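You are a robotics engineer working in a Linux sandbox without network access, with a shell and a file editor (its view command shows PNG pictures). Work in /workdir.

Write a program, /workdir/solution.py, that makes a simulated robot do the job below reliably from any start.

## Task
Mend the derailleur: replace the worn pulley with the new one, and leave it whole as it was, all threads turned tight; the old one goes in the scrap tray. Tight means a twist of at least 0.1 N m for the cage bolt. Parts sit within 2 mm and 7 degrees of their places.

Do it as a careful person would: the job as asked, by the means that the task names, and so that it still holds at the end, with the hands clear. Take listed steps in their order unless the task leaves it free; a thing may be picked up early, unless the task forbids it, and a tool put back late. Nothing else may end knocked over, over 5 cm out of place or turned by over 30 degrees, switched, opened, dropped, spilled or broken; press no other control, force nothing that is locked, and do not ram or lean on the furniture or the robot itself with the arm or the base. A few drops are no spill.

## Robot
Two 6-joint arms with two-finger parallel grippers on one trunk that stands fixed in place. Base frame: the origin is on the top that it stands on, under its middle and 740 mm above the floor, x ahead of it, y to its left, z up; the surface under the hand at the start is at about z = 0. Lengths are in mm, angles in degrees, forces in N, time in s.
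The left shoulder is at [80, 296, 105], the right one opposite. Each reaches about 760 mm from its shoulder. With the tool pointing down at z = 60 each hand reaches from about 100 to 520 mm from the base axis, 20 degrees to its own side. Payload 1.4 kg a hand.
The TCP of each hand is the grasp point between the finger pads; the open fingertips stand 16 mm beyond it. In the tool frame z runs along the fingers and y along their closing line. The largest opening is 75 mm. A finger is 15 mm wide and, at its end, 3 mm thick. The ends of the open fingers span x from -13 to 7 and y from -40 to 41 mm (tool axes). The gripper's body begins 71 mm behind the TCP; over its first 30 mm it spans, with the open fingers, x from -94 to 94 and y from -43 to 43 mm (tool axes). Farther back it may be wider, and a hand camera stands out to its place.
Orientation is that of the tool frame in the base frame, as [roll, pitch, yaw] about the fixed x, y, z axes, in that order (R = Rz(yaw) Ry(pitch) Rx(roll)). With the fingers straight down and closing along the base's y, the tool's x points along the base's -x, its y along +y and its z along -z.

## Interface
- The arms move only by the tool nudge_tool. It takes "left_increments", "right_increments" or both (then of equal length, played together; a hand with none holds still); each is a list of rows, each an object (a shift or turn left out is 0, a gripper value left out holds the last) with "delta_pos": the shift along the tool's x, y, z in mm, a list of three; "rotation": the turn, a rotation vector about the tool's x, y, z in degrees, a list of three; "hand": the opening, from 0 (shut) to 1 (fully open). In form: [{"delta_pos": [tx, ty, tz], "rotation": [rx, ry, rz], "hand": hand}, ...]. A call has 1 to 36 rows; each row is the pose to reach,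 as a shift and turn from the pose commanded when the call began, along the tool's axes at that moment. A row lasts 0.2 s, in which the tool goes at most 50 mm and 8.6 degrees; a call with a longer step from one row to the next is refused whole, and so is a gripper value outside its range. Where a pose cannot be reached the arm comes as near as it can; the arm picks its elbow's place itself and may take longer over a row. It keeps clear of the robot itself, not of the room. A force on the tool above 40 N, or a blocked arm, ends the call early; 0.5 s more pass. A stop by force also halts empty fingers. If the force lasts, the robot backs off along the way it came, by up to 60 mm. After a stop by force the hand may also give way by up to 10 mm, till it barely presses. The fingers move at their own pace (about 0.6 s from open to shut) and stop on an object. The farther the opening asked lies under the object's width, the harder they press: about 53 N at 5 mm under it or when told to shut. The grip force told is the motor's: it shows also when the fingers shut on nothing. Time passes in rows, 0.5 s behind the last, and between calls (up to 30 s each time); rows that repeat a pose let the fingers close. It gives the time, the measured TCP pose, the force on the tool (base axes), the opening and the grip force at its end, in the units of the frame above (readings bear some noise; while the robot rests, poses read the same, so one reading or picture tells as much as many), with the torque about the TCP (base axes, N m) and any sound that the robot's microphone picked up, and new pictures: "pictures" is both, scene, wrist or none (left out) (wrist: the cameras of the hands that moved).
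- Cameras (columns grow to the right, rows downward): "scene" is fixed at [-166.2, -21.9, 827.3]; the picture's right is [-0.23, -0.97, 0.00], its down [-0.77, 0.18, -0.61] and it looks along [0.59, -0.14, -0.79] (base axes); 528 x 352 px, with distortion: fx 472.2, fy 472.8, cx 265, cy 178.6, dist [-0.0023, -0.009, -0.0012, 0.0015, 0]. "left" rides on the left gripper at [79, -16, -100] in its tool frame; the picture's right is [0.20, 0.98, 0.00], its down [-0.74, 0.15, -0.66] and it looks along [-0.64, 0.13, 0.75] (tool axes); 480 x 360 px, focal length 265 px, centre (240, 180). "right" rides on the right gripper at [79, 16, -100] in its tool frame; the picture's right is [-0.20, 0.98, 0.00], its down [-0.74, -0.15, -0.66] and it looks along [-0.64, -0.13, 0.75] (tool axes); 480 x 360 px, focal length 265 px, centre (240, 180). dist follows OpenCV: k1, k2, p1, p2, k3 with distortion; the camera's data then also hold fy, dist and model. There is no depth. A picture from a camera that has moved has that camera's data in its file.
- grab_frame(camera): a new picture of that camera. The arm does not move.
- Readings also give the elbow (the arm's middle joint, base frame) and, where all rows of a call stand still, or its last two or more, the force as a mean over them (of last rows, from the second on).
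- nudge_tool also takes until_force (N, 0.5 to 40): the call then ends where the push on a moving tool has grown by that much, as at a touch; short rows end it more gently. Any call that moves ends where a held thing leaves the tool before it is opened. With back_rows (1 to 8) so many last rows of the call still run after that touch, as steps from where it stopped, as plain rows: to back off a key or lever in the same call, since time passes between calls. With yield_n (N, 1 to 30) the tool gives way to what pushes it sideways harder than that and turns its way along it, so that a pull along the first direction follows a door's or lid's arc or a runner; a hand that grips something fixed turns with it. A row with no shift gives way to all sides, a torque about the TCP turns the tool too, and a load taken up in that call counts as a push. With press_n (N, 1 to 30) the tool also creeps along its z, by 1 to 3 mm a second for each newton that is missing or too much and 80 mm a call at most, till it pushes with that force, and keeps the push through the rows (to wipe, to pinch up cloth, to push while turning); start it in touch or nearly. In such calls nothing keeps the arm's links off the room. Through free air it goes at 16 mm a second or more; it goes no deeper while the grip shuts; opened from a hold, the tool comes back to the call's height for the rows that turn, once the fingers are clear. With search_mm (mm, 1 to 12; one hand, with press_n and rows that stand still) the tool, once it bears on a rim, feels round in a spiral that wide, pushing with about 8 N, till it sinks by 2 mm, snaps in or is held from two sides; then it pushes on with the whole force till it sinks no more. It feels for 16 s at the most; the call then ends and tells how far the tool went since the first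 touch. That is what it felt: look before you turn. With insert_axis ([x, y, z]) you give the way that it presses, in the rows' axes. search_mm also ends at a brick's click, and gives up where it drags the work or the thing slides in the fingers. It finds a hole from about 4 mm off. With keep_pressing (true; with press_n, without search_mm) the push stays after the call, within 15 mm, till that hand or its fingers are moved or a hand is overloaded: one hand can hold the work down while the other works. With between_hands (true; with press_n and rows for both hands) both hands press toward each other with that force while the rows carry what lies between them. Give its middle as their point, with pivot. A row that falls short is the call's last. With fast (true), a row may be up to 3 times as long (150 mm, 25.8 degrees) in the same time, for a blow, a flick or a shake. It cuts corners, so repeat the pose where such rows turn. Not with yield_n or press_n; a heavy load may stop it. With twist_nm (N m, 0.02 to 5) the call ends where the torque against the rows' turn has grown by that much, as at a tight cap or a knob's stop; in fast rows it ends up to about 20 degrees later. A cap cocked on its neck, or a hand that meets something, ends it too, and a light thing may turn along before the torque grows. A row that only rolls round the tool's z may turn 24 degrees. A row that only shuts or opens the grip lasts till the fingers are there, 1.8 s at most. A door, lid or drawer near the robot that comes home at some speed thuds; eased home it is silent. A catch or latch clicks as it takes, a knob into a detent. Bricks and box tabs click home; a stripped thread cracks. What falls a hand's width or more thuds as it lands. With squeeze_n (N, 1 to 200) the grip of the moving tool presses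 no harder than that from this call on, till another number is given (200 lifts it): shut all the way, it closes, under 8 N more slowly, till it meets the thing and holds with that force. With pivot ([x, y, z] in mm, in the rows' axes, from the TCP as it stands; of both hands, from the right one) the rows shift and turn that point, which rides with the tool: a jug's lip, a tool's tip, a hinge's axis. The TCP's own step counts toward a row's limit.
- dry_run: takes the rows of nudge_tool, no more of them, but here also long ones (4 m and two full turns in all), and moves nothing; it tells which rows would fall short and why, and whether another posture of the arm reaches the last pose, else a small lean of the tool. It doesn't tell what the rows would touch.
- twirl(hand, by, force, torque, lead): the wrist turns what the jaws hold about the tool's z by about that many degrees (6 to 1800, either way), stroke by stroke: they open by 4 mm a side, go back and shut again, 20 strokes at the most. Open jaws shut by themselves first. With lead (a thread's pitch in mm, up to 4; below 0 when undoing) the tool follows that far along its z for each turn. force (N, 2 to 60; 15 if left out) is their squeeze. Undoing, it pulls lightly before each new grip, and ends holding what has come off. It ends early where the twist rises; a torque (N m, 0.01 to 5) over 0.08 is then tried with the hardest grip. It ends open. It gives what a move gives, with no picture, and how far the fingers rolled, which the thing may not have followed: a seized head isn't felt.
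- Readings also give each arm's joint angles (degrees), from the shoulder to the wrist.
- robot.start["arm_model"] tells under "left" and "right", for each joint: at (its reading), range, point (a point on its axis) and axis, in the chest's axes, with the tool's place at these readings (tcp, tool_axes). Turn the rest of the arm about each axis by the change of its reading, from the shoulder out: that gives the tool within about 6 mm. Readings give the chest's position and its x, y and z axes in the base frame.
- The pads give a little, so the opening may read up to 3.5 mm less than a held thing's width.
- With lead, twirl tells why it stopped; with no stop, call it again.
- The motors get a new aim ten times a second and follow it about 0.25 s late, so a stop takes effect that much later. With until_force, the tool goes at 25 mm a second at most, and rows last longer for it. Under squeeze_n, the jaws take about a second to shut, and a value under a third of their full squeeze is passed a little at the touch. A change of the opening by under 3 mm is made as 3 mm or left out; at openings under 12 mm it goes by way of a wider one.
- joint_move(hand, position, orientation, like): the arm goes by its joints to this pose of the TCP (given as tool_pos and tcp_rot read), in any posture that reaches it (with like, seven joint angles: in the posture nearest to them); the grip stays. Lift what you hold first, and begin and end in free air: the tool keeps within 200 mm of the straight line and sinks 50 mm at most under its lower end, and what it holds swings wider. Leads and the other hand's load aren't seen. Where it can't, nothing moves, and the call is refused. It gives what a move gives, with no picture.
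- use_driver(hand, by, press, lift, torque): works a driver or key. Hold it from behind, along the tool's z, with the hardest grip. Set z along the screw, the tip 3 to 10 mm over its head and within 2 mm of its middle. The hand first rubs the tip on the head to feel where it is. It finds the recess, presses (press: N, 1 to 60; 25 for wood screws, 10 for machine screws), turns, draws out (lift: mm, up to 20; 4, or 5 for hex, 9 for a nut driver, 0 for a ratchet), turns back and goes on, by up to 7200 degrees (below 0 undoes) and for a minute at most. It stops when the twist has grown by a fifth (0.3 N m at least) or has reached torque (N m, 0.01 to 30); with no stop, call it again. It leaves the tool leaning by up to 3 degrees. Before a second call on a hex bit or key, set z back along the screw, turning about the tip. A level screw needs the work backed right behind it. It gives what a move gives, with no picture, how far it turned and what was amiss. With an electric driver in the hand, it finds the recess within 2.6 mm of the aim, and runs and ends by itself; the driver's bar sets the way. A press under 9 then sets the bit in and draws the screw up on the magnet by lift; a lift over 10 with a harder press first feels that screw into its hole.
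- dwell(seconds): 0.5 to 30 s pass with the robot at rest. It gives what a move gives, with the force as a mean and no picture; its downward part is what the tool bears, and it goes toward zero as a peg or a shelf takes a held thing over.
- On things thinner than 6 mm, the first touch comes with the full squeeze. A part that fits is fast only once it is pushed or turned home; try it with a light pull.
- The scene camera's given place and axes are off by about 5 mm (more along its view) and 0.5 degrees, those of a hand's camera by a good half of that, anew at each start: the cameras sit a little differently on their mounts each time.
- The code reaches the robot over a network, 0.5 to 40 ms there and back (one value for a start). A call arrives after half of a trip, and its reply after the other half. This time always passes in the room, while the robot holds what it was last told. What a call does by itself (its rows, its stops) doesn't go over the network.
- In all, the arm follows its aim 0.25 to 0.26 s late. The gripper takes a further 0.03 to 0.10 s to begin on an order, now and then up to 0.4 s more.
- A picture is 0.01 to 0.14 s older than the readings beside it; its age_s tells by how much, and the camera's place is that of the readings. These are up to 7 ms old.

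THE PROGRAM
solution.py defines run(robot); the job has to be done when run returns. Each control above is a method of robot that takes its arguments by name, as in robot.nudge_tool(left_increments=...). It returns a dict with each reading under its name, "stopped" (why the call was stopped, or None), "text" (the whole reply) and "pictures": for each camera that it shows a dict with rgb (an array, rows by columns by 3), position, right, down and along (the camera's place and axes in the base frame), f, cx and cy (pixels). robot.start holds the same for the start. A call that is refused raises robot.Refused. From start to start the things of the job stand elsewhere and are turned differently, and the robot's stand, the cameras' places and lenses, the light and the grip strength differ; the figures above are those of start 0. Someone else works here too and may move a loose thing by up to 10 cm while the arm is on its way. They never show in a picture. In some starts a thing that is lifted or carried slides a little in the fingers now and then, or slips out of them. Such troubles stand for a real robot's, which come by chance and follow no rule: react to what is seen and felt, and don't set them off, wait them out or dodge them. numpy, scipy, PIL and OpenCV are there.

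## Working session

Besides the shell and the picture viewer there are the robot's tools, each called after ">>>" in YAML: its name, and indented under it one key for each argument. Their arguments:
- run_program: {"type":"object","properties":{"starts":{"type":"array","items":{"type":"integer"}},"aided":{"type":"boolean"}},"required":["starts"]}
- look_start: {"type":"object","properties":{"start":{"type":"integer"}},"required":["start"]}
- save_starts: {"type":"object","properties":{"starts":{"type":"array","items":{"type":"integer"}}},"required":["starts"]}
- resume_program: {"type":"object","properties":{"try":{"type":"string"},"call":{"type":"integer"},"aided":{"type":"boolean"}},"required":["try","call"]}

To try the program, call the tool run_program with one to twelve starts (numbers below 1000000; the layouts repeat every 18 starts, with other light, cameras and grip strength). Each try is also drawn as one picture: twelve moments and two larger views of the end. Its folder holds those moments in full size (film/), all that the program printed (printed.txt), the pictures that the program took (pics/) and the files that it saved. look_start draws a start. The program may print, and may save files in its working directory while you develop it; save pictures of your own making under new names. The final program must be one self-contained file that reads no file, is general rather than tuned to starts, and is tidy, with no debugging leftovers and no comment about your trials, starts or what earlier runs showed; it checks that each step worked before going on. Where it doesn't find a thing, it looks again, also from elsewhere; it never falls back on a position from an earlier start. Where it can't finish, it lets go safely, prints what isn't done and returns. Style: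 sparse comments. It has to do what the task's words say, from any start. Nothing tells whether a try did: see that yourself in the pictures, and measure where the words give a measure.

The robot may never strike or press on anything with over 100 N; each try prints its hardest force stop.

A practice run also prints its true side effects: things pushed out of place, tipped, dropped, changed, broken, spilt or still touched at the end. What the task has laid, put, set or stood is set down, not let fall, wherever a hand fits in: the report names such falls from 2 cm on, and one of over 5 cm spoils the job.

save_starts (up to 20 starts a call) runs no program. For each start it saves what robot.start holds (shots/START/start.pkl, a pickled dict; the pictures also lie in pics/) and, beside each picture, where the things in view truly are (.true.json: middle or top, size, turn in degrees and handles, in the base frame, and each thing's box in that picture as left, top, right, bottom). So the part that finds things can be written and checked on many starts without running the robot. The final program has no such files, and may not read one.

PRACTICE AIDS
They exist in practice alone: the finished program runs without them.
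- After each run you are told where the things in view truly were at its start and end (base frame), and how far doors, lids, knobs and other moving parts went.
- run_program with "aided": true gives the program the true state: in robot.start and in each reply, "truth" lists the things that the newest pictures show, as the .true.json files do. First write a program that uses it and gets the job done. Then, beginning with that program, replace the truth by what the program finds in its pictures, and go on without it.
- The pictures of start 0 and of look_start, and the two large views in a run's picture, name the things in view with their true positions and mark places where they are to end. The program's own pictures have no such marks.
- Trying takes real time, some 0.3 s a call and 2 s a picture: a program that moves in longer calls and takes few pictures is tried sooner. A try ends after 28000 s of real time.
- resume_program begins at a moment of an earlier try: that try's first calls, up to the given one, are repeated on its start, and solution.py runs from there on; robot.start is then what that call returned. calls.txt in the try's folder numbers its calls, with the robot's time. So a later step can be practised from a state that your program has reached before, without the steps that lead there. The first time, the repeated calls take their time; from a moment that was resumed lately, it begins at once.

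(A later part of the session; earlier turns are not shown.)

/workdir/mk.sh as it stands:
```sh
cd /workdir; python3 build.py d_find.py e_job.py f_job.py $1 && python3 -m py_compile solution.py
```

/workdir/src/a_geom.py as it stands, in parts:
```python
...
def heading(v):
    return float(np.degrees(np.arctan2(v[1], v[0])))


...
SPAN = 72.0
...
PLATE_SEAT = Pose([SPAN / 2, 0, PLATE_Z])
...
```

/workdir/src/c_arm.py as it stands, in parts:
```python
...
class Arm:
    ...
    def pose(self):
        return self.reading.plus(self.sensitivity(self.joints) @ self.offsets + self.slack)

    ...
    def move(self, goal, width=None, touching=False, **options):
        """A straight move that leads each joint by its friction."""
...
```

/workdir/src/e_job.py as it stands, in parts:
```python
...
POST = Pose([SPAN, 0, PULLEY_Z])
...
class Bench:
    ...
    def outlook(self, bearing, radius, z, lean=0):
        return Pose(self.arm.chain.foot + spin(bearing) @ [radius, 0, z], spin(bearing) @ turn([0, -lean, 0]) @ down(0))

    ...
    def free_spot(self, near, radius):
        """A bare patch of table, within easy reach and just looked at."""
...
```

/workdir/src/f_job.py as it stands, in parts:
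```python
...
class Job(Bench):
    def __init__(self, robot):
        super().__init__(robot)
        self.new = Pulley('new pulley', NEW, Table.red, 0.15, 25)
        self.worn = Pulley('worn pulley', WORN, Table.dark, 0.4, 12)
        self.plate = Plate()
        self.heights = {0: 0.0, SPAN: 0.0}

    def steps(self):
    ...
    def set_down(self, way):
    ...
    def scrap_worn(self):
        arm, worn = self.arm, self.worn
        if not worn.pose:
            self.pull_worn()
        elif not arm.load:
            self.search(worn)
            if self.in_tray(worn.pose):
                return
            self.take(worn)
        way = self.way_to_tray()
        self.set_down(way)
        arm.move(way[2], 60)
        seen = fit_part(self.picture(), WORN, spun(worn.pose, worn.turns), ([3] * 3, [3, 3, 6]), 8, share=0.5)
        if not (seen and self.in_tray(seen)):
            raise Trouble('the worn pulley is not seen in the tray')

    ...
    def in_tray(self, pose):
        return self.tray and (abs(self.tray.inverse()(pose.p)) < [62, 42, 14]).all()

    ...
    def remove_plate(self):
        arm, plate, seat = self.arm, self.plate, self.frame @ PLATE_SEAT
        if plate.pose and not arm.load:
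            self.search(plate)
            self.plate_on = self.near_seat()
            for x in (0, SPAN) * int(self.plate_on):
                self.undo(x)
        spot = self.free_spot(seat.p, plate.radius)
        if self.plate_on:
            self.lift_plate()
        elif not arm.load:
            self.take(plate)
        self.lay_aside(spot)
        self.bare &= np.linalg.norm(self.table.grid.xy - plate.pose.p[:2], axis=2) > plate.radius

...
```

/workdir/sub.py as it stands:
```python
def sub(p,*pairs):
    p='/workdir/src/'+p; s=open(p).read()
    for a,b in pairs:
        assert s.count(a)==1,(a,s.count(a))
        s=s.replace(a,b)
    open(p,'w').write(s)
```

>>> run_program:
  starts: [2,4,6,11,16,17]
  aided: true

```text
start 2: the program ran to its end; ended at 695 s after 618 calls; force stops 0; side effects: none; picture: runs/058_start2/film.png
truly, at the start (base frame, mm): guide pulley middle [270.0, -273.0, 67.0], turned -45.0 degrees; new pulley middle [421.0, -321.0, 13.0], turned 100.0 degrees; cage plate middle [296.0, -298.0, 80.0], turned -45.0 degrees; cage bolt middle [270.0, -273.0, 75.0], turned -45.0 degrees; cage bolt middle [321.0, -324.0, 75.0], turned -45.0 degrees; worn pulley middle [321.0, -324.0, 67.0], turned -45.0 degrees; scrap tray top [154.0, -100.0, 4.0], turned -45.0 degrees; derailleur parts board middle [523.0, -426.0, 26.0], turned -15.0 degrees; hex driver middle [601.0, -406.0, 84.0], turned -15.0 degrees; derailleur leaflet middle [568.0, -86.0, 133.0], turned -48.0 degrees; scrap tray middle [154.0, -100.0, 13.0], turned -45.0 degrees
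truly, at the end (base frame, mm): new pulley middle [320.0, -324.0, 67.0], turned 174.0 degrees; worn pulley middle [156.0, -95.0, 9.0], turned -53.0 degrees; scrap tray top [154.0, -100.0, 4.0], turned -45.0 degrees; derailleur parts board middle [523.0, -426.0, 26.0], turned -15.0 degrees; hex driver middle [601.0, -406.0, 84.0], turned -15.0 degrees; scrap tray middle [154.0, -100.0, 13.0], turned -45.0 degrees; derailleur leaflet middle [568.0, -86.0, 133.0], turned -48.0 degrees
DROP worn pulley [-25.7  65.1 116.6]
Setback: worn fell.
DROP worn pulley [-22.6  74.3 115.5]
Setback: worn fell.
DROP new pulley [71.  -0.6 74. ]
Setback: new  fell.
Setback: the new pulley is not seen home on its post.
DROP new pulley [72.  -0.5 70.8]
DROP new pulley [71.4  0.3 91.5]
Setback: new  fell.
ran through

start 4: the program ran to its end; ended at 761 s after 645 calls; force stops 0; side effects: none; picture: runs/058_start4/film.png
truly, at the start (base frame, mm): guide pulley middle [341.0, -203.0, 67.0], turned -45.0 degrees; new pulley middle [604.0, -416.0, 17.0], turned -34.0 degrees; cage plate middle [366.0, -228.0, 80.0], turned -45.0 degrees; cage bolt middle [392.0, -253.0, 75.0], turned -45.0 degrees; worn pulley middle [392.0, -254.0, 67.0], turned -45.0 degrees; scrap tray top [225.0, -30.0, 4.0], turned -45.0 degrees; derailleur parts board middle [550.0, -446.0, 26.0], turned -81.0 degrees; hex driver middle [600.0, -509.0, 84.0], turned -81.0 degrees; scrap tray middle [225.0, -30.0, 13.0], turned -45.0 degrees; derailleur leaflet middle [602.0, 13.0, 133.0], turned -39.0 degrees
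truly, at the end (base frame, mm): guide pulley middle [341.0, -203.0, 67.0], turned -45.0 degrees; new pulley middle [391.0, -253.0, 67.0], turned -120.0 degrees; cage plate middle [366.0, -228.0, 80.0], turned -45.0 degrees; worn pulley middle [227.0, -28.0, 9.0], turned 0.0 degrees; scrap tray top [225.0, -30.0, 4.0], turned -45.0 degrees; scrap tray middle [225.0, -30.0, 13.0], turned -45.0 degrees; derailleur parts board middle [550.0, -446.0, 26.0], turned -81.0 degrees; hex driver middle [600.0, -509.0, 84.0], turned -81.0 degrees; derailleur leaflet middle [602.0, 13.0, 133.0], turned -39.0 degrees
DROP worn pulley [71.  -0.3 88.6]
Setback: worn fell.
DROP worn pulley [70.7 -1.2 88.4]
Setback: worn fell.
DROP new pulley [ 123.1 -105.6  123.1]
Setback: new  fell.
DROP new pulley [  89.7 -123.1  110.6]
Setback: new  fell.
DROP new pulley [71.6 -0.2 89.1]
Setback: new  fell.
ran through

start 6: the program ran to its end; ended at 599 s after 526 calls; force stops 0; side effects: none; picture: runs/058_start6/film.png
truly, at the start (base frame, mm): guide pulley middle [306.0, -238.0, 67.0], turned -45.0 degrees; new pulley middle [274.0, -368.0, 5.0], turned -166.0 degrees; cage plate middle [331.0, -263.0, 80.0], turned -45.0 degrees; cage bolt middle [305.0, -238.0, 75.0], turned -45.0 degrees; cage bolt middle [356.0, -288.0, 75.0], turned -45.0 degrees; worn pulley middle [357.0, -289.0, 67.0], turned -45.0 degrees; scrap tray top [190.0, -65.0, 4.0], turned -45.0 degrees; derailleur parts board middle [596.0, -371.0, 26.0], turned -41.0 degrees; hex driver middle [675.0, -387.0, 84.0], turned -41.0 degrees; derailleur leaflet middle [585.0, -59.0, 133.0], turned -44.0 degrees; scrap tray middle [190.0, -65.0, 13.0], turned -45.0 degrees
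truly, at the end (base frame, mm): new pulley middle [356.0, -289.0, 67.0], turned -141.0 degrees; cage plate middle [330.0, -263.0, 80.0], turned -45.0 degrees; derailleur leaflet middle [585.0, -59.0, 133.0], turned -44.0 degrees; scrap tray middle [189.0, -65.0, 13.0], turned -45.0 degrees; derailleur parts board middle [596.0, -371.0, 26.0], turned -41.0 degrees
DROP worn pulley [-150.    54.6  122.7]
Setback: worn fell.
DROP worn pulley [-201.7   40.3   19.6]
Setback: worn fell.
DROP new pulley [72.5  1.  82.6]
Setback: new  fell.
ran through

start 11: the program ran to its end; ended at 1830 s after 1604 calls; force stops 0; side effects: jockey worn was dropped, not set down; picture: runs/058_start11/film.png
truly, at the start (base frame, mm): guide pulley middle [377.0, -238.0, 67.0], turned -45.0 degrees; new pulley middle [647.0, -302.0, 5.0], turned -53.0 degrees; cage plate middle [402.0, -263.0, 80.0], turned -45.0 degrees; cage bolt middle [376.0, -238.0, 75.0], turned -45.0 degrees; cage bolt middle [427.0, -288.0, 75.0], turned -45.0 degrees; worn pulley middle [427.0, -289.0, 67.0], turned -45.0 degrees; scrap tray top [260.0, -65.0, 4.0], turned -45.0 degrees; derailleur parts board middle [592.0, -471.0, 26.0], turned -21.0 degrees; scrap tray middle [260.0, -65.0, 13.0], turned -45.0 degrees; hex driver middle [672.0, -459.0, 84.0], turned -21.0 degrees; derailleur leaflet middle [564.0, 9.0, 133.0], turned -51.0 degrees
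truly, at the end (base frame, mm): guide pulley middle [377.0, -238.0, 67.0], turned -46.0 degrees; new pulley middle [426.0, -288.0, 67.0], turned -180.0 degrees; cage plate middle [402.0, -263.0, 80.0], turned -45.0 degrees; cage bolt middle [420.0, -357.0, 5.0], turned -161.0 degrees; worn pulley middle [292.0, -88.0, 9.0], turned 87.0 degrees; scrap tray top [260.0, -65.0, 4.0], turned -45.0 degrees; scrap tray middle [260.0, -65.0, 13.0], turned -45.0 degrees; derailleur leaflet middle [564.0, 9.0, 133.0], turned -51.0 degrees; derailleur parts board middle [592.0, -471.0, 26.0], turned -21.0 degrees
DROP worn pulley [-189.3   38.   122.5]
Setback: worn fell.
DROP new pulley [  69.8 -100.5  141.3]
Setback: new  fell.
DROP new pulley [ 82.8 -54.1 118.4]
Setback: new  fell.
Setback: the new pulley isn't where it was.
DROP new pulley [72.5 -0.6 79. ]
Setback: new  fell.
Setback: a cage bolt doesn't stand in its bore.
Setback: a cage bolt doesn't stand in its bore.
Setback: a cage bolt doesn't stand in its bore.
Setback: a cage bolt doesn't stand in its bore.
Setback: a cage bolt doesn't stand in its bore.
Setback: a cage bolt doesn't stand in its bore.
Setback: a cage bolt doesn't stand in its bore.
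Setback: a cage bolt doesn't stand in its bore.
Setback: a cage bolt doesn't stand in its bore.
Setback: a cage bolt doesn't stand in its bore.
Setback: a cage bolt doesn't stand in its bore.
FAILED in putting the cage plate back call 1602 Trouble('gave up')

start 16: the program ran to its end; ended at 760 s after 697 calls; force stops 0; side effects: none; picture: runs/058_start16/film.png
truly, at the start (base frame, mm): guide pulley middle [341.0, -203.0, 67.0], turned -45.0 degrees; new pulley middle [559.0, -167.0, 5.0], turned -99.0 degrees; cage plate middle [366.0, -228.0, 80.0], turned -45.0 degrees; cage bolt middle [341.0, -202.0, 75.0], turned -45.0 degrees; cage bolt middle [392.0, -253.0, 75.0], turned -45.0 degrees; worn pulley middle [392.0, -254.0, 67.0], turned -45.0 degrees; scrap tray top [225.0, -30.0, 4.0], turned -45.0 degrees; derailleur parts board middle [608.0, -396.0, 26.0], turned -28.0 degrees; hex driver middle [688.0, -393.0, 84.0], turned -28.0 degrees; scrap tray middle [225.0, -30.0, 13.0], turned -45.0 degrees; derailleur leaflet middle [641.0, -33.0, 133.0], turned -44.0 degrees
truly, at the end (base frame, mm): guide pulley middle [341.0, -203.0, 67.0], turned -55.0 degrees; new pulley middle [391.0, -254.0, 67.0], turned -132.0 degrees; cage plate middle [366.0, -227.0, 80.0], turned -46.0 degrees; cage bolt middle [341.0, -202.0, 79.0], turned -97.0 degrees; cage bolt middle [392.0, -253.0, 79.0], turned -179.0 degrees; worn pulley middle [227.0, -31.0, 9.0], turned -28.0 degrees; scrap tray top [225.0, -30.0, 4.0], turned -45.0 degrees; scrap tray middle [225.0, -30.0, 13.0], turned -45.0 degrees; derailleur leaflet middle [641.0, -33.0, 133.0], turned -44.0 degrees; derailleur parts board middle [608.0, -396.0, 26.0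], turned -28.0 degrees
DROP worn pulley [ 32.5  17.1 111. ]
Setback: worn fell.
DROP worn pulley [-144.8   32.6  121. ]
Setback: worn fell.
Setback: the new pulley isn't where it was.
DROP new pulley [ 71.9 138.9  78. ]
Setback: new  fell.
DROP new pulley [  2.7  -1.6 126.6]
Setback: new  fell.
DROP new pulley [71.3 -0.6 86. ]
Setback: new  fell.
ran through

start 17: the program ran to its end; ended at 713 s after 625 calls; force stops 0; side effects: none; picture: runs/058_start17/film.png
truly, at the start (base frame, mm): guide pulley middle [306.0, -238.0, 67.0], turned -45.0 degrees; new pulley middle [409.0, -255.0, 7.0], turned 2.0 degrees; cage plate middle [331.0, -263.0, 80.0], turned -45.0 degrees; cage bolt middle [305.0, -238.0, 75.0], turned -45.0 degrees; cage bolt middle [356.0, -288.0, 75.0], turned -45.0 degrees; worn pulley middle [357.0, -289.0, 67.0], turned -45.0 degrees; scrap tray top [190.0, -65.0, 4.0], turned -45.0 degrees; derailleur parts board middle [574.0, -433.0, 26.0], turned -21.0 degrees; derailleur leaflet middle [472.0, -16.0, 133.0], turned -43.0 degrees; hex driver middle [653.0, -420.0, 84.0], turned -21.0 degrees; scrap tray middle [190.0, -65.0, 13.0], turned -45.0 degrees
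truly, at the end (base frame, mm): guide pulley middle [306.0, -238.0, 67.0], turned -45.0 degrees; new pulley middle [357.0, -288.0, 67.0], turned 47.0 degrees; cage plate middle [330.0, -263.0, 80.0], turned -45.0 degrees; cage bolt middle [305.0, -238.0, 79.0], turned -116.0 degrees; cage bolt middle [356.0, -288.0, 79.0], turned -134.0 degrees; derailleur leaflet middle [472.0, -16.0, 133.0], turned -43.0 degrees; scrap tray middle [190.0, -65.0, 13.0], turned -45.0 degrees; derailleur parts board middle [574.0, -433.0, 26.0], turned -21.0 degrees; hex driver middle [653.0, -420.0, 84.0], turned -21.0 degrees
DROP worn pulley [-120.5   60.1  121.6]
Setback: worn fell.
DROP worn pulley [-76.4  60.9  10.1]
Setback: the new pulley isn't where it was.
DROP new pulley [ 89.   80.4 122.3]
Setback: new  fell.
DROP new pulley [108.6 108.9 101.9]
Setback: new  fell.
DROP new pulley [71.8  0.5 78.5]
Setback: new  fell.
ran through
```

```bash
cd /workdir && grep -E "truth cage (bolt|plate)|DROP|=====" runs/058_start11/trace.txt | sed -n '/===== 4/,/===== 6/p' | sed 's/  */ /g' | cut -c1-80; python3 - <<'E'
from sub import sub
sub('f_job.py',('''        self.heights = {0: 0.0, SPAN: 0.0}
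''','''        self.heights, self.scrapped = {0: 0.0, SPAN: 0.0}, False
'''),('''            if self.in_tray(worn.pose):
                return
''','''            if self.scrapped and self.in_tray(worn.pose):
                return
'''),('''        self.set_down(way)
        arm.move(way[2], 60)
''','''        self.set_down(way)
        self.scrapped = True
        arm.move(way[2], 60)
'''),('''        arm, plate, seat = self.arm, self.plate, self.frame @ PLATE_SEAT
        if plate.pose and not arm.load:
''','''        """Lays the plate, with the loose bolts in it, off to the side of where the pulleys will be carried."""
        arm, plate = self.arm, self.plate
        if plate.pose and not arm.load:
'''),('''        spot = self.free_spot(seat.p, plate.radius)
''','''        side = min(heading(pose.p - arm.chain.foot) for pose in (self.frame @ POST, self.new.pose)) - 25
        spot = self.free_spot(self.outlook(side, 280, 0).p, plate.radius)
'''))
E
sh mk.sh z_dev.py
```

```text
===== 4 scrapping the worn pulley after call 294 417
 truth cage plate [ 34.6 -87. 7. ] -30.0 0
 truth cage bolt [ 68.6 -78.5 7. ] -122.0 0
PRINT DROP worn pulley [-189.3 38. 122.5]
===== 5 fitting the new pulley after call 330 451
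PRINT DROP new pulley [ 69.8 -100.5 141.3]
 truth cage bolt [114.6 -53.7 5. ] -161.0 58
 truth cage bolt [ -1.4 -97.6 7. ] -74.0 0
PRINT DROP new pulley [ 82.8 -54.1 118.4]
 truth cage plate [ 33.2 -89.8 7. ] -27.0 0
PRINT DROP new pulley [72.5 -0.6 79. ]
===== 6 putting the cage plate back after call 509 622
```

>>> run_program:
  starts: [3,6,8,11,12,15]
  aided: true

```text
start 3: the program ran to its end; ended at 909 s after 779 calls; force stops 0; side effects: none; picture: runs/059_start3/film.png
truly, at the start (base frame, mm): guide pulley middle [341.0, -273.0, 67.0], turned -45.0 degrees; new pulley middle [492.0, -462.0, 16.0], turned -62.0 degrees; cage plate middle [366.0, -298.0, 80.0], turned -45.0 degrees; cage bolt middle [341.0, -273.0, 75.0], turned -45.0 degrees; cage bolt middle [392.0, -324.0, 75.0], turned -45.0 degrees; worn pulley middle [392.0, -324.0, 67.0], turned -45.0 degrees; derailleur parts board middle [618.0, -437.0, 26.0], turned -30.0 degrees; scrap tray middle [225.0, -100.0, 13.0], turned -45.0 degrees; hex driver middle [698.0, -438.0, 84.0], turned -30.0 degrees; derailleur leaflet middle [566.0, -1.0, 133.0], turned -52.0 degrees
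truly, at the end (base frame, mm): guide pulley middle [341.0, -273.0, 67.0], turned -41.0 degrees; new pulley middle [392.0, -324.0, 67.0], turned -19.0 degrees; cage plate middle [366.0, -299.0, 80.0], turned -45.0 degrees; worn pulley middle [224.0, -99.0, 9.0], turned 23.0 degrees; scrap tray top [225.0, -100.0, 4.0], turned -45.0 degrees; derailleur leaflet middle [566.0, -1.0, 133.0], turned -52.0 degrees; scrap tray middle [225.0, -100.0, 13.0], turned -45.0 degrees; derailleur parts board middle [618.0, -437.0, 26.0], turned -30.0 degrees
DROP worn pulley [-203.1   38.7  126.6]
Setback: worn fell.
DROP worn pulley [-202.8   35.6   19.2]
Setback: worn fell.
DROP new pulley [ 118.1 -137.8  126. ]
Setback: new  fell.
DROP new pulley [ 82.6 -26.7 107.5]
Setback: new  fell.
DROP new pulley [71.6  2.  76.7]
Setback: new  fell.
Setback: a cage bolt doesn't stand in its bore.
ran through

start 6: the program ran to its end; ended at 685 s after 609 calls; force stops 0; side effects: none; picture: runs/059_start6/film.png
truly, at the start (base frame, mm): guide pulley middle [306.0, -238.0, 67.0], turned -45.0 degrees; new pulley middle [274.0, -368.0, 5.0], turned -166.0 degrees; cage plate middle [331.0, -263.0, 80.0], turned -45.0 degrees; cage bolt middle [305.0, -238.0, 75.0], turned -45.0 degrees; cage bolt middle [356.0, -288.0, 75.0], turned -45.0 degrees; worn pulley middle [357.0, -289.0, 67.0], turned -45.0 degrees; scrap tray top [190.0, -65.0, 4.0], turned -45.0 degrees; derailleur parts board middle [596.0, -371.0, 26.0], turned -41.0 degrees; hex driver middle [675.0, -387.0, 84.0], turned -41.0 degrees; derailleur leaflet middle [585.0, -59.0, 133.0], turned -44.0 degrees; scrap tray middle [190.0, -65.0, 13.0], turned -45.0 degrees
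truly, at the end (base frame, mm): new pulley middle [356.0, -289.0, 67.0], turned -137.0 degrees; cage plate middle [331.0, -263.0, 80.0], turned -45.0 degrees; derailleur leaflet middle [585.0, -59.0, 133.0], turned -44.0 degrees; scrap tray middle [189.0, -65.0, 13.0], turned -45.0 degrees; derailleur parts board middle [596.0, -371.0, 26.0], turned -41.0 degrees
DROP worn pulley [-154.2   54.3  122.7]
Setback: worn fell.
Setback: the worn pulley isn't where it was.
Setback: the worn pulley isn't where it was.
DROP worn pulley [-207.8   38.9   19. ]
Setback: worn fell.
DROP new pulley [71.6  0.1 81.4]
Setback: new  fell.
ran through

start 8: the program ran to its end; ended at 699 s after 668 calls; force stops 0; side effects: none; picture: runs/059_start8/film.png
truly, at the start (base frame, mm): guide pulley middle [341.0, -203.0, 67.0], turned -45.0 degrees; new pulley middle [291.0, -319.0, 5.0], turned -126.0 degrees; cage plate middle [366.0, -228.0, 80.0], turned -45.0 degrees; cage bolt middle [341.0, -202.0, 75.0], turned -45.0 degrees; cage bolt middle [392.0, -253.0, 75.0], turned -45.0 degrees; worn pulley middle [392.0, -254.0, 67.0], turned -45.0 degrees; scrap tray top [225.0, -30.0, 4.0], turned -45.0 degrees; derailleur parts board middle [585.0, -416.0, 26.0], turned -12.0 degrees; hex driver middle [662.0, -392.0, 84.0], turned -12.0 degrees; scrap tray middle [225.0, -30.0, 13.0], turned -45.0 degrees; derailleur leaflet middle [528.0, 23.0, 133.0], turned -50.0 degrees
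truly, at the end (base frame, mm): guide pulley middle [341.0, -203.0, 67.0], turned -45.0 degrees; new pulley middle [392.0, -254.0, 67.0], turned -80.0 degrees; cage plate middle [366.0, -228.0, 80.0], turned -45.0 degrees; cage bolt middle [341.0, -202.0, 79.0], turned -133.0 degrees; cage bolt middle [392.0, -253.0, 79.0], turned -112.0 degrees; worn pulley middle [227.0, -28.0, 9.0], turned -5.0 degrees; scrap tray top [225.0, -30.0, 4.0], turned -45.0 degrees; derailleur leaflet middle [528.0, 23.0, 133.0], turned -50.0 degrees; scrap tray middle [225.0, -30.0, 13.0], turned -45.0 degrees; derailleur parts board middle [585.0, -416.0, 26.0], turned -12.0 degrees; hex driver middle [662.0, -392.0, 84.0], turned -12.0 degrees
DROP worn pulley [71.8 -0.6 83.4]
Setback: worn fell.
DROP worn pulley [-202.6   35.7  124.5]
Setback: worn fell.
DROP new pulley [70.3 -1.1 85.1]
Setback: new  fell.
DROP new pulley [72.1 -0.6 84.2]
Setback: new  fell.
DROP new pulley [72.2  1.7 87.4]
Setback: new  fell.
ran through

start 11: the program ran to its end; ended at 809 s after 729 calls; force stops 0; side effects: none; picture: runs/059_start11/film.png
truly, at the start (base frame, mm): guide pulley middle [377.0, -238.0, 67.0], turned -45.0 degrees; new pulley middle [647.0, -302.0, 5.0], turned -53.0 degrees; cage plate middle [402.0, -263.0, 80.0], turned -45.0 degrees; cage bolt middle [376.0, -238.0, 75.0], turned -45.0 degrees; cage bolt middle [427.0, -288.0, 75.0], turned -45.0 degrees; worn pulley middle [427.0, -289.0, 67.0], turned -45.0 degrees; scrap tray top [260.0, -65.0, 4.0], turned -45.0 degrees; derailleur parts board middle [592.0, -471.0, 26.0], turned -21.0 degrees; scrap tray middle [260.0, -65.0, 13.0], turned -45.0 degrees; hex driver middle [672.0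, -459.0, 84.0], turned -21.0 degrees; derailleur leaflet middle [564.0, 9.0, 133.0], turned -51.0 degrees
truly, at the end (base frame, mm): guide pulley middle [377.0, -238.0, 67.0], turned -45.0 degrees; new pulley middle [427.0, -289.0, 67.0], turned -63.0 degrees; cage plate middle [401.0, -263.0, 80.0], turned -45.0 degrees; worn pulley middle [264.0, -67.0, 9.0], turned 8.0 degrees; scrap tray top [260.0, -65.0, 4.0], turned -45.0 degrees; scrap tray middle [260.0, -65.0, 13.0], turned -45.0 degrees; derailleur leaflet middle [564.0, 9.0, 133.0], turned -51.0 degrees; derailleur parts board middle [592.0, -471.0, 26.0], turned -21.0 degrees
DROP worn pulley [-198.2   36.2  125.1]
Setback: worn fell.
DROP worn pulley [-163.    45.9   32.1]
Setback: worn fell.
DROP new pulley [ 65.7 -95.5 141.1]
Setback: new  fell.
DROP new pulley [ 45.3 -24.2 117. ]
Setback: new  fell.
DROP new pulley [72.2  0.8 86.2]
Setback: new  fell.
Setback: the new pulley is not seen home on its post.
ran through

start 12: the program ran to its end; ended at 761 s after 665 calls; force stops 1, the hardest at 42 N; side effects: none; picture: runs/059_start12/film.png
truly, at the start (base frame, mm): guide pulley middle [341.0, -203.0, 67.0], turned -45.0 degrees; new pulley middle [647.0, -268.0, 5.0], turned -127.0 degrees; cage plate middle [366.0, -228.0, 80.0], turned -45.0 degrees; cage bolt middle [392.0, -253.0, 75.0], turned -45.0 degrees; worn pulley middle [392.0, -254.0, 67.0], turned -45.0 degrees; scrap tray top [225.0, -30.0, 4.0], turned -45.0 degrees; derailleur parts board middle [556.0, -418.0, 26.0], turned -65.0 degrees; scrap tray middle [225.0, -30.0, 13.0], turned -45.0 degrees; derailleur leaflet middle [567.0, 35.0, 133.0], turned -44.0 degrees
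truly, at the end (base frame, mm): guide pulley middle [341.0, -203.0, 67.0], turned -46.0 degrees; new pulley middle [392.0, -252.0, 67.0], turned 84.0 degrees; cage plate middle [366.0, -227.0, 80.0], turned -45.0 degrees; worn pulley middle [231.0, -27.0, 9.0], turned 3.0 degrees; scrap tray top [226.0, -30.0, 4.0], turned -45.0 degrees; scrap tray middle [226.0, -30.0, 13.0], turned -45.0 degrees; derailleur leaflet middle [567.0, 35.0, 133.0], turned -44.0 degrees; derailleur parts board middle [556.0, -418.0, 26.0], turned -65.0 degrees; hex driver middle [621.0, -465.0, 84.0], turned -65.0 degrees
DROP worn pulley [-132.9   33.9  121. ]
Setback: worn fell.
Setback: the hand met something on its way.
DROP worn pulley [-200.9   41.5   21.8]
Setback: worn fell.
DROP new pulley [204.3 108.8 119.2]
Setback: new  fell.
DROP new pulley [ 37.8 -75.2 131.8]
Setback: new  fell.
DROP new pulley [ 55.2 -83.4 110.5]
Setback: new  fell.
ran through

start 15: the program ran to its end; ended at 740 s after 665 calls; force stops 0; side effects: none; picture: runs/059_start15/film.png
truly, at the start (base frame, mm): guide pulley middle [377.0, -238.0, 67.0], turned -45.0 degrees; new pulley middle [618.0, -342.0, 17.0], turned 154.0 degrees; cage plate middle [402.0, -263.0, 80.0], turned -45.0 degrees; cage bolt middle [376.0, -238.0, 75.0], turned -45.0 degrees; cage bolt middle [427.0, -288.0, 75.0], turned -45.0 degrees; worn pulley middle [427.0, -289.0, 67.0], turned -45.0 degrees; scrap tray top [260.0, -65.0, 4.0], turned -45.0 degrees; derailleur parts board middle [629.0, -331.0, 26.0], turned -41.0 degrees; scrap tray middle [260.0, -65.0, 13.0], turned -45.0 degrees; derailleur leaflet middle [600.0, 29.0, 133.0], turned -52.0 degrees
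truly, at the end (base frame, mm): guide pulley middle [377.0, -238.0, 67.0], turned -45.0 degrees; new pulley middle [426.0, -288.0, 67.0], turned 141.0 degrees; cage plate middle [401.0, -264.0, 80.0], turned -45.0 degrees; cage bolt middle [376.0, -238.0, 79.0], turned -127.0 degrees; cage bolt middle [427.0, -288.0, 79.0], turned -160.0 degrees; worn pulley middle [265.0, -66.0, 9.0], turned 11.0 degrees; scrap tray top [260.0, -65.0, 4.0], turned -45.0 degrees; scrap tray middle [260.0, -65.0, 13.0], turned -45.0 degrees; derailleur leaflet middle [600.0, 29.0, 133.0], turned -52.0 degrees; derailleur parts board middle [629.0, -331.0, 26.0], turned -41.0 degrees
DROP worn pulley [-202.2   20.3  124. ]
Setback: worn fell.
DROP worn pulley [-182.8   29.   111.3]
Setback: worn fell.
DROP new pulley [144.9  -0.6 107.6]
Setback: new  fell.
DROP new pulley [71.1 -0.6 86.9]
Setback: new  fell.
DROP new pulley [72.  -0.9 86.7]
Setback: new  fell.
ran through
```

```bash
cd /workdir; ls; cat config.py; cat mk.sh; cat tr.sh; wc -l src/*.py
```

```text
__pycache__
build.py
config.py
dev.py
edges.py
mk.sh
mont.py
off.py
old
pics
pv.py
runs
shots
solution.py
src
start0
sub.py
sv.py
t1.py
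t2.py
t3.py
t4.py
t5.py
tmp
tr.sh
import numpy as np
last=6
def arm_drop(job,g):
    S=g['STATE']; Arm=g['Arm']
    if 'rng' in S: return
    g['TRIES']=11
    rng=S['rng']=np.random.default_rng(int(abs(job.arm.robot.start['pictures']['right']['rgb'].astype(int).sum())))
    S['todo']={'worn pulley':list(rng.uniform(6,42,2)),'new pulley':list(rng.uniform(8,50,3))}
    play=Arm.play
    def play2(self,aims,widths=None,touching=False,**o):
        todo=S['todo'].get(self.load.name) if self.load else None
        if todo and widths is None:
            if len(aims)>=todo[0]:
                n=int(max(0,todo.pop(0)))+1
                part=self.load; self.load=None
                rows=(aims+aims[-1:]*2)[:n+2]
                play(self,rows,[None]*(len(rows)-3)+[27]*3,True)
                play(self,[self.aim]*3,0,True)
                g['print']('DROP',part.name,g['where']()[:3])
                self.load=part
                if self.width>12: return
                raise g['Trouble'](f'{self.unload().name[:4]} fell')
            todo[0]-=len(aims)
        play(self,aims,widths,touching,**o)
    Arm.play=play2
def s4(job,g): arm_drop(job,g); job.scrap_worn()
instead={4:s4}
cd /workdir; python3 build.py d_find.py e_job.py f_job.py $1 && python3 -m py_compile solution.py
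# usage: tr.sh run step [until] [filter]
for T in runs/$1*/trace.txt; do echo "## $T"; sed -n "/===== $2 /,/===== ${3:-end} /p" $T | grep -vE "settle|truth (cage|guide|worn)| picture |travel<|leave<|look n|withdraw|^ *(File|~|\^|CONFIG)" | grep -E "${4:-.}" | sed 's/go<move<//; s/<take_new//; s/<pick / /; s/Mz [-0-9.]* //; s/  */ /g; s/\[ /[/g' | cut -c1-170; done
   227 src/a_geom.py
   164 src/b_vision.py
   218 src/c_arm.py
   137 src/d_find.py
   251 src/e_job.py
   547 src/f_job.py
    13 src/x1.py
    32 src/x10.py
    34 src/x11.py
    29 src/x12.py
    24 src/x13.py
    30 src/x14.py
    21 src/x15.py
    30 src/x16.py
    32 src/x17.py
    13 src/x18.py
    17 src/x2.py
    24 src/x3.py
    29 src/x4.py
    19 src/x5.py
    23 src/x6.py
    20 src/x7.py
    27 src/x8.py
    28 src/x9.py
    88 src/x_base.py
    93 src/z_dev.py
  2170 total
```

```bash
cd /workdir; cat src/e_job.py
```

```text
# ---------------------------------------------------------------- looking and moving about

NEAR_VIEWS = [(h, 225, 150, 0) for h in (55, 27, 0, -27)]
FAR_VIEWS = [(h, 330, 210, 20) for h in (-26, -9, 8, 25)]
MORE_VIEWS = [(h, 280, 150, 5) for h in (45, 15, -15, -45)] + [(h, 160, 155, 0) for h in (-35, 0, 35)]
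ALL_VIEWS = NEAR_VIEWS + FAR_VIEWS + MORE_VIEWS
POST = Pose([SPAN, 0, PULLEY_Z])
HIGH = 105.0


def spun(pose, angles):
    return [pose @ Pose(R=spin(angle)) for angle in angles]


def level(pose):
    return Pose(pose.p, spin(heading(pose.R[:, 0])))


def fit_part(picture, edges, guesses, sigmas, search, least=20, share=0.6, camera=None):
    """The pose of a part that agrees best with a picture, or None."""
    view, best = (camera or picture.camera).inverse(), None
    for guess in guesses:
        shown = edges if camera else edges[~picture.hidden(guess(edges.points))]
        if len(shown.points) < least:
            continue
        fit = Fit(lambda x: [(picture, shown, view @ guess.plus(x), ())], spread(*sigmas), search)
        if fit.count() >= least and fit.share() > share:
            least, best = fit.count() + 1, guess.plus(fit.x)
    return best


class Bench:
    """What the hand knows of its surroundings, and how it gets about in them."""

    def __init__(self, robot):
        self.arm = Arm(robot)
        self.frame = self.table = self.bare = self.leaflet = self.tray = None
        self.columns, self.slid = [], False
        self.on_post, self.plate_on = WORN.placed(POST @ Pose(R=spin(180))), True

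    def outline(self):
        edges, cover = STAND + GUIDE.placed(Pose([0, 0, PULLEY_Z], spin(180))), list(STAND_COVER)
        if self.on_post:
            cover.append((64, (SPAN, 0), (SPAN, 0), 25))
        edges += self.on_post or INNER
        if self.plate_on:
            edges += PLATE.placed(PLATE_SEAT)
            cover += moved_cover(PLATE_COVER, PLATE_SEAT) + [(HEAD_Z, (x, 0), (x, 0), 4.3) for x in (0, SPAN)]
        return edges, cover

    def picture(self, fresh_grip=False):
        """Takes a picture; a load is measured in it, as it may have slid, and then masked."""
        arm, picture = self.arm, self.arm.picture()
        if self.frame:
            picture.cover = moved_cover(self.outline()[1], self.frame)
        if arm.load:
            seen = arm.load.in_hand(picture, arm.held, arm.mount)
            moved = seen is None or (abs(seen.minus(arm.held)) > [0.9, 0.9, 1.5, 2.5, 2.5, 2.5]).any()
            self.slid = not fresh_grip and (self.slid or moved)
            if seen and (fresh_grip or moved):
                arm.held = seen
            picture.block(arm.mount.inverse()(arm.held(arm.load.edges.points)))
        return picture

    def look(self, search=4):
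        """Takes a picture and corrects the hand's pose by the derailleur, if enough of that shows."""
        arm, picture = self.arm, self.picture()
        edges, cover = self.outline()
        arm.slack = np.zeros(6)
        prior = arm.pose
        fit = Fit(lambda x: [(picture, edges, (prior.plus(x) @ arm.mount).inverse() @ self.frame, cover)],
                  4 * arm.uncertainty(), search, (5, 4, 3, 2, 1.5, 1.5) if search > 8 else (3, 2, 1.5, 1.5))
        if fit.count() > 24 and fit.share() > 0.5:
            if fit.count() > 50:
                arm.learn(prior.plus(fit.x), 4 * fit.covariance)
            arm.believe(prior.plus(fit.x))
        picture.camera = arm.pose @ arm.mount
        return picture

    def servo(self, goal):
        self.arm.move(goal)
        self.arm.settle(goal)
        return self.look()

    def at(self, x, y, z, yaw):
        return self.frame @ Pose([x, y, z], down(yaw))

    def outlook(self, bearing, radius, z, lean=0):
        return Pose(self.arm.chain.foot + spin(bearing) @ [radius, 0, z], spin(bearing) @ turn([0, -lean, 0]) @ down(0))

    def outward(self):
        """The heading, in the derailleur's frame, that points away from the arm's foot."""
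        return heading(self.frame.R.T @ (self.frame(PLATE_SEAT.p) - self.arm.chain.foot))

    def views(self, outlooks):
        for outlook in outlooks:
            self.arm.travel(self.outlook(*outlook), OPEN)
            yield self.look(8) if self.frame else self.picture()

    def views_around(self, pose):
        """Pictures from over a pose, then of the whole table, the nearest first."""
        self.leave()
        away = (pose.p - self.arm.chain.foot)[:2]
        over = heading(away), np.clip(np.linalg.norm(away), 200, 330), 135
        rest = sorted(ALL_VIEWS, key=lambda view: np.linalg.norm(self.outlook(*view)([-40, 0, view[2]]) - pose.p))
        return self.views([over] + rest)

    def calibrate_camera(self):
        arm, start = self.arm, self.arm.robot.start
        pictures = [Picture(start['pictures']['right'], start['right_width'])]
        for width in (20, 40, 10):
            arm.travel(self.outlook(width - 15, 290, 140), width)
            arm.fingers(width)
            pictures.append(Picture(arm.robot.grab_frame(camera='right')['pictures']['right'], arm.width))
            arm.mount, share = find_mount(pictures)
            if share > 0.7:
                return
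        raise Trouble("the fingers can't be made out in the hand's camera")

    def find_derailleur(self):
        edges, cover = self.outline()
        outlooks = [(h, r, 140) for r in (225, 305, 265) for h in (10, -10, 30)] + ALL_VIEWS
        for picture in chain([self.picture()], self.views(outlooks)):
            for plate in plate_candidates(picture, PLATE_Z):
                for guess in spun(plate, (0, 180)):
                    view = picture.camera.inverse()
                    fit = Fit(lambda x: [(picture, edges, view @ guess.plus(x) @ PLATE_SEAT.inverse(), cover)],
                              spread([2, 2, 6], [3, 3, 2]), 0, (6, 5, 4, 3, 2, 1.5))
                    if fit.count() > 80 and fit.share() > 0.6:
                        seen = guess.plus(fit.x)
                        self.frame = level(seen).at_height(PLATE_Z) @ PLATE_SEAT.inverse()
                        hand = self.frame @ PLATE_SEAT @ seen.inverse() @ self.arm.pose
                        self.arm.learn(hand, spread([2] * 3, [1] * 3))
                        return
        raise Trouble("the derailleur wasn't found")

    def calibrate_arm(self):
        out = self.outward()
        for ahead, yaw, lean in ((0, 0, 0), (10, -55, 0), (0, 0, 22), (10, 40, 0), (20, 80, 0)):
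            tips = self.frame @ PLATE_SEAT @ Pose([0, 0, HIGH + 5 - PLATE_Z], spin(out + yaw))
            self.arm.travel(tips @ Pose([ahead, 0, 0], turn([0, -lean, 0]) @ down(0)), 45)
            self.look(12)

    def survey(self):
        pictures = list(self.views(NEAR_VIEWS + FAR_VIEWS))
        self.table = Table(pictures, self.arm.chain.foot)
        self.bare = self.table.surface(pictures) > 0
        self.leaflet, self.tray = self.table.leaflet(pictures), self.table.tray(pictures)
        driver = self.table.driver(pictures)
        self.columns = [] if driver is None else [(157, driver, driver, 22)]
        return pictures

    def gap(self, points, floor):
        """The least distance of points from the things that stand higher than floor."""
        solids = STAND_SOLIDS + [(73, (SPAN, 0), (SPAN, 0), 26)] * bool(self.on_post) \
            + [(RIB_Z, (0, 0), (SPAN, 0), 15)] * self.plate_on
        gaps = [np.maximum(off_line(points, a, b) - radius, points[:, 2] - top).min()
                for top, a, b, radius in moved_cover(solids, self.frame) + self.columns if top > floor]
        if self.leaflet:
            local = self.leaflet.inverse()(points)
            outside = abs(local[:, 0]) - LEAFLET_SIZE[0] / 2, local[:, 2] - LEAFLET_SIZE[1], local @ LEAFLET_FACE
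            gaps.append(np.max(outside, 0).min() - 10)
        return min(gaps, default=np.inf)

    def backed(self, goal, by):
        """Drawn back along the fingers, and leant outward about the goal as far as it takes to be reached."""
        across = spin(heading(goal.p - self.arm.chain.foot))[:, 1]
        for lean in range(0, 48, 4):
            pose = Pose(goal.p, turn(-lean * across) @ goal.R) @ Pose([0, 0, -by])
            if self.arm.room(pose) > 3:
                break
        return pose

    def way_to(self, goal):
        """From a gate high over the table by way of a perch down to the goal."""
        perch, foot = self.backed(goal, 115), self.arm.chain.foot
        radius = min(300, np.linalg.norm((perch.p - foot)[:2]))
        gate = Pose(self.outlook(heading(perch.p - foot), radius, 125).p, down(heading(-perch.R[:, 0])))
        return [gate, perch, self.backed(goal, 45), goal]

    def plan(self, options, width):
        """Of options given as pose and cost, the way to the best that can be reached."""
        hand, roomy = hand_points(width), 14
        points = np.vstack([hand, self.arm.held(self.arm.load.edges.points)]) if self.arm.load else hand
        rim = arc([0, 0, 0], 24, 12, RED, 'rim').points
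        cover = moved_cover(self.outline()[1], self.frame)
        ground = np.where(cv2.erode(np.uint8(self.bare), np.ones((7, 7))), 0, 36)
        floor = options[0][0].p[2] + 12

        def clearance(pose):
            body = pose(hand[hand[:, 2] < -60])
            over_table = (body[:, 2] - self.table.grid.lookup(ground, body)).min() - 5
            return min(roomy, self.gap(pose(points), floor), over_table)

        ranked = []
        for goal, cost in options:
            hidden = covered(goal.p + rim, (goal @ Pose([0, 0, -25]) @ self.arm.mount).p, cover).mean()
            cost += 8 * hidden + abs(wrap(heading(-goal.R[:, 0]) - heading(goal.p - self.arm.chain.foot))) / 60
            if clearance(goal) > 1:
                ranked.append((clearance(goal) - cost, cost, goal))
        best, chosen = -np.inf, None
        for bound, cost, goal in sorted(ranked, key=lambda entry: -entry[0]):
            if bound > best and self.arm.room(goal) > 2:
                way, cost = self.way_to(goal), cost + max(0, 10 - self.arm.room(goal)) / 2
                gap = min(clearance(pose) for a, b in zip(way, way[1:]) for pose in line(a, b, 5))
                if gap > 1 and gap - cost > best and min(map(self.arm.room, way)) > 1:
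                    best, chosen = gap - cost, way
        return chosen

    def go_to_perch(self, way, width=None):
        gate, perch = way[:2]
        if np.linalg.norm(self.arm.pose.p - perch.p) > 60:
            self.leave()
            self.arm.travel(gate, width)
        self.arm.travel(perch, width)

    def leave(self):
        """Draws the hand back and up to where it can travel freely."""
        arm = self.arm
        if arm.pose.p[2] < HIGH - 5:
            start = arm.pose
            for by in (45, 115):
                if arm.pose.p[2] < HIGH - 5:
                    arm.move(self.backed(start, min(by, (HIGH + 5 - start.p[2]) / abs(start.R[2, 2]))), pace=12)
        away = arm.pose.p - arm.chain.foot
        if np.linalg.norm(away[:2]) > 370 or arm.pose.tilt > 10 and arm.pose.p[2] < 150:
            place = self.outlook(heading(away), min(300, np.linalg.norm(away[:2])), 125).p
            arm.travel(Pose(place, down(heading(-arm.pose.R[:, 0]))))

    def free_spot(self, near, radius):
        """A bare patch of table, within easy reach and just looked at."""
        grid = self.table.grid
        for _ in range(4):
            room = cv2.distanceTransform(np.uint8(self.bare), cv2.DIST_L2, 5) * grid.pitch
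            for _, a, b, r in moved_cover(STAND_SOLIDS + [(73, (SPAN, 0), (SPAN, 0), 26)], self.frame):
                room = np.minimum(room, off_line(grid.xy, a, b) - r)
            usable = (room > radius + 15) & (self.table.radius > 200) & (self.table.radius < 380)
            if not usable.any():
                break
            spot = grid.peak(np.where(usable, -np.linalg.norm(grid.xy - near[:2], axis=2), -1e6))[1]
            away = spot - self.arm.chain.foot[:2]
            self.leave()
            picture, = self.views([(heading(away), min(300, np.linalg.norm(away) + 10), 140)])
            patch = self.table.hues(picture, 0)[2] & (np.linalg.norm(grid.xy - spot, axis=2) < radius + 5)
            taken = patch & (self.table.surface([picture]) <= 0)
            if taken.sum() < 12:
                return Pose([*spot, 0])
            self.bare &= ~taken
        raise Trouble('there is no free patch of table')
```

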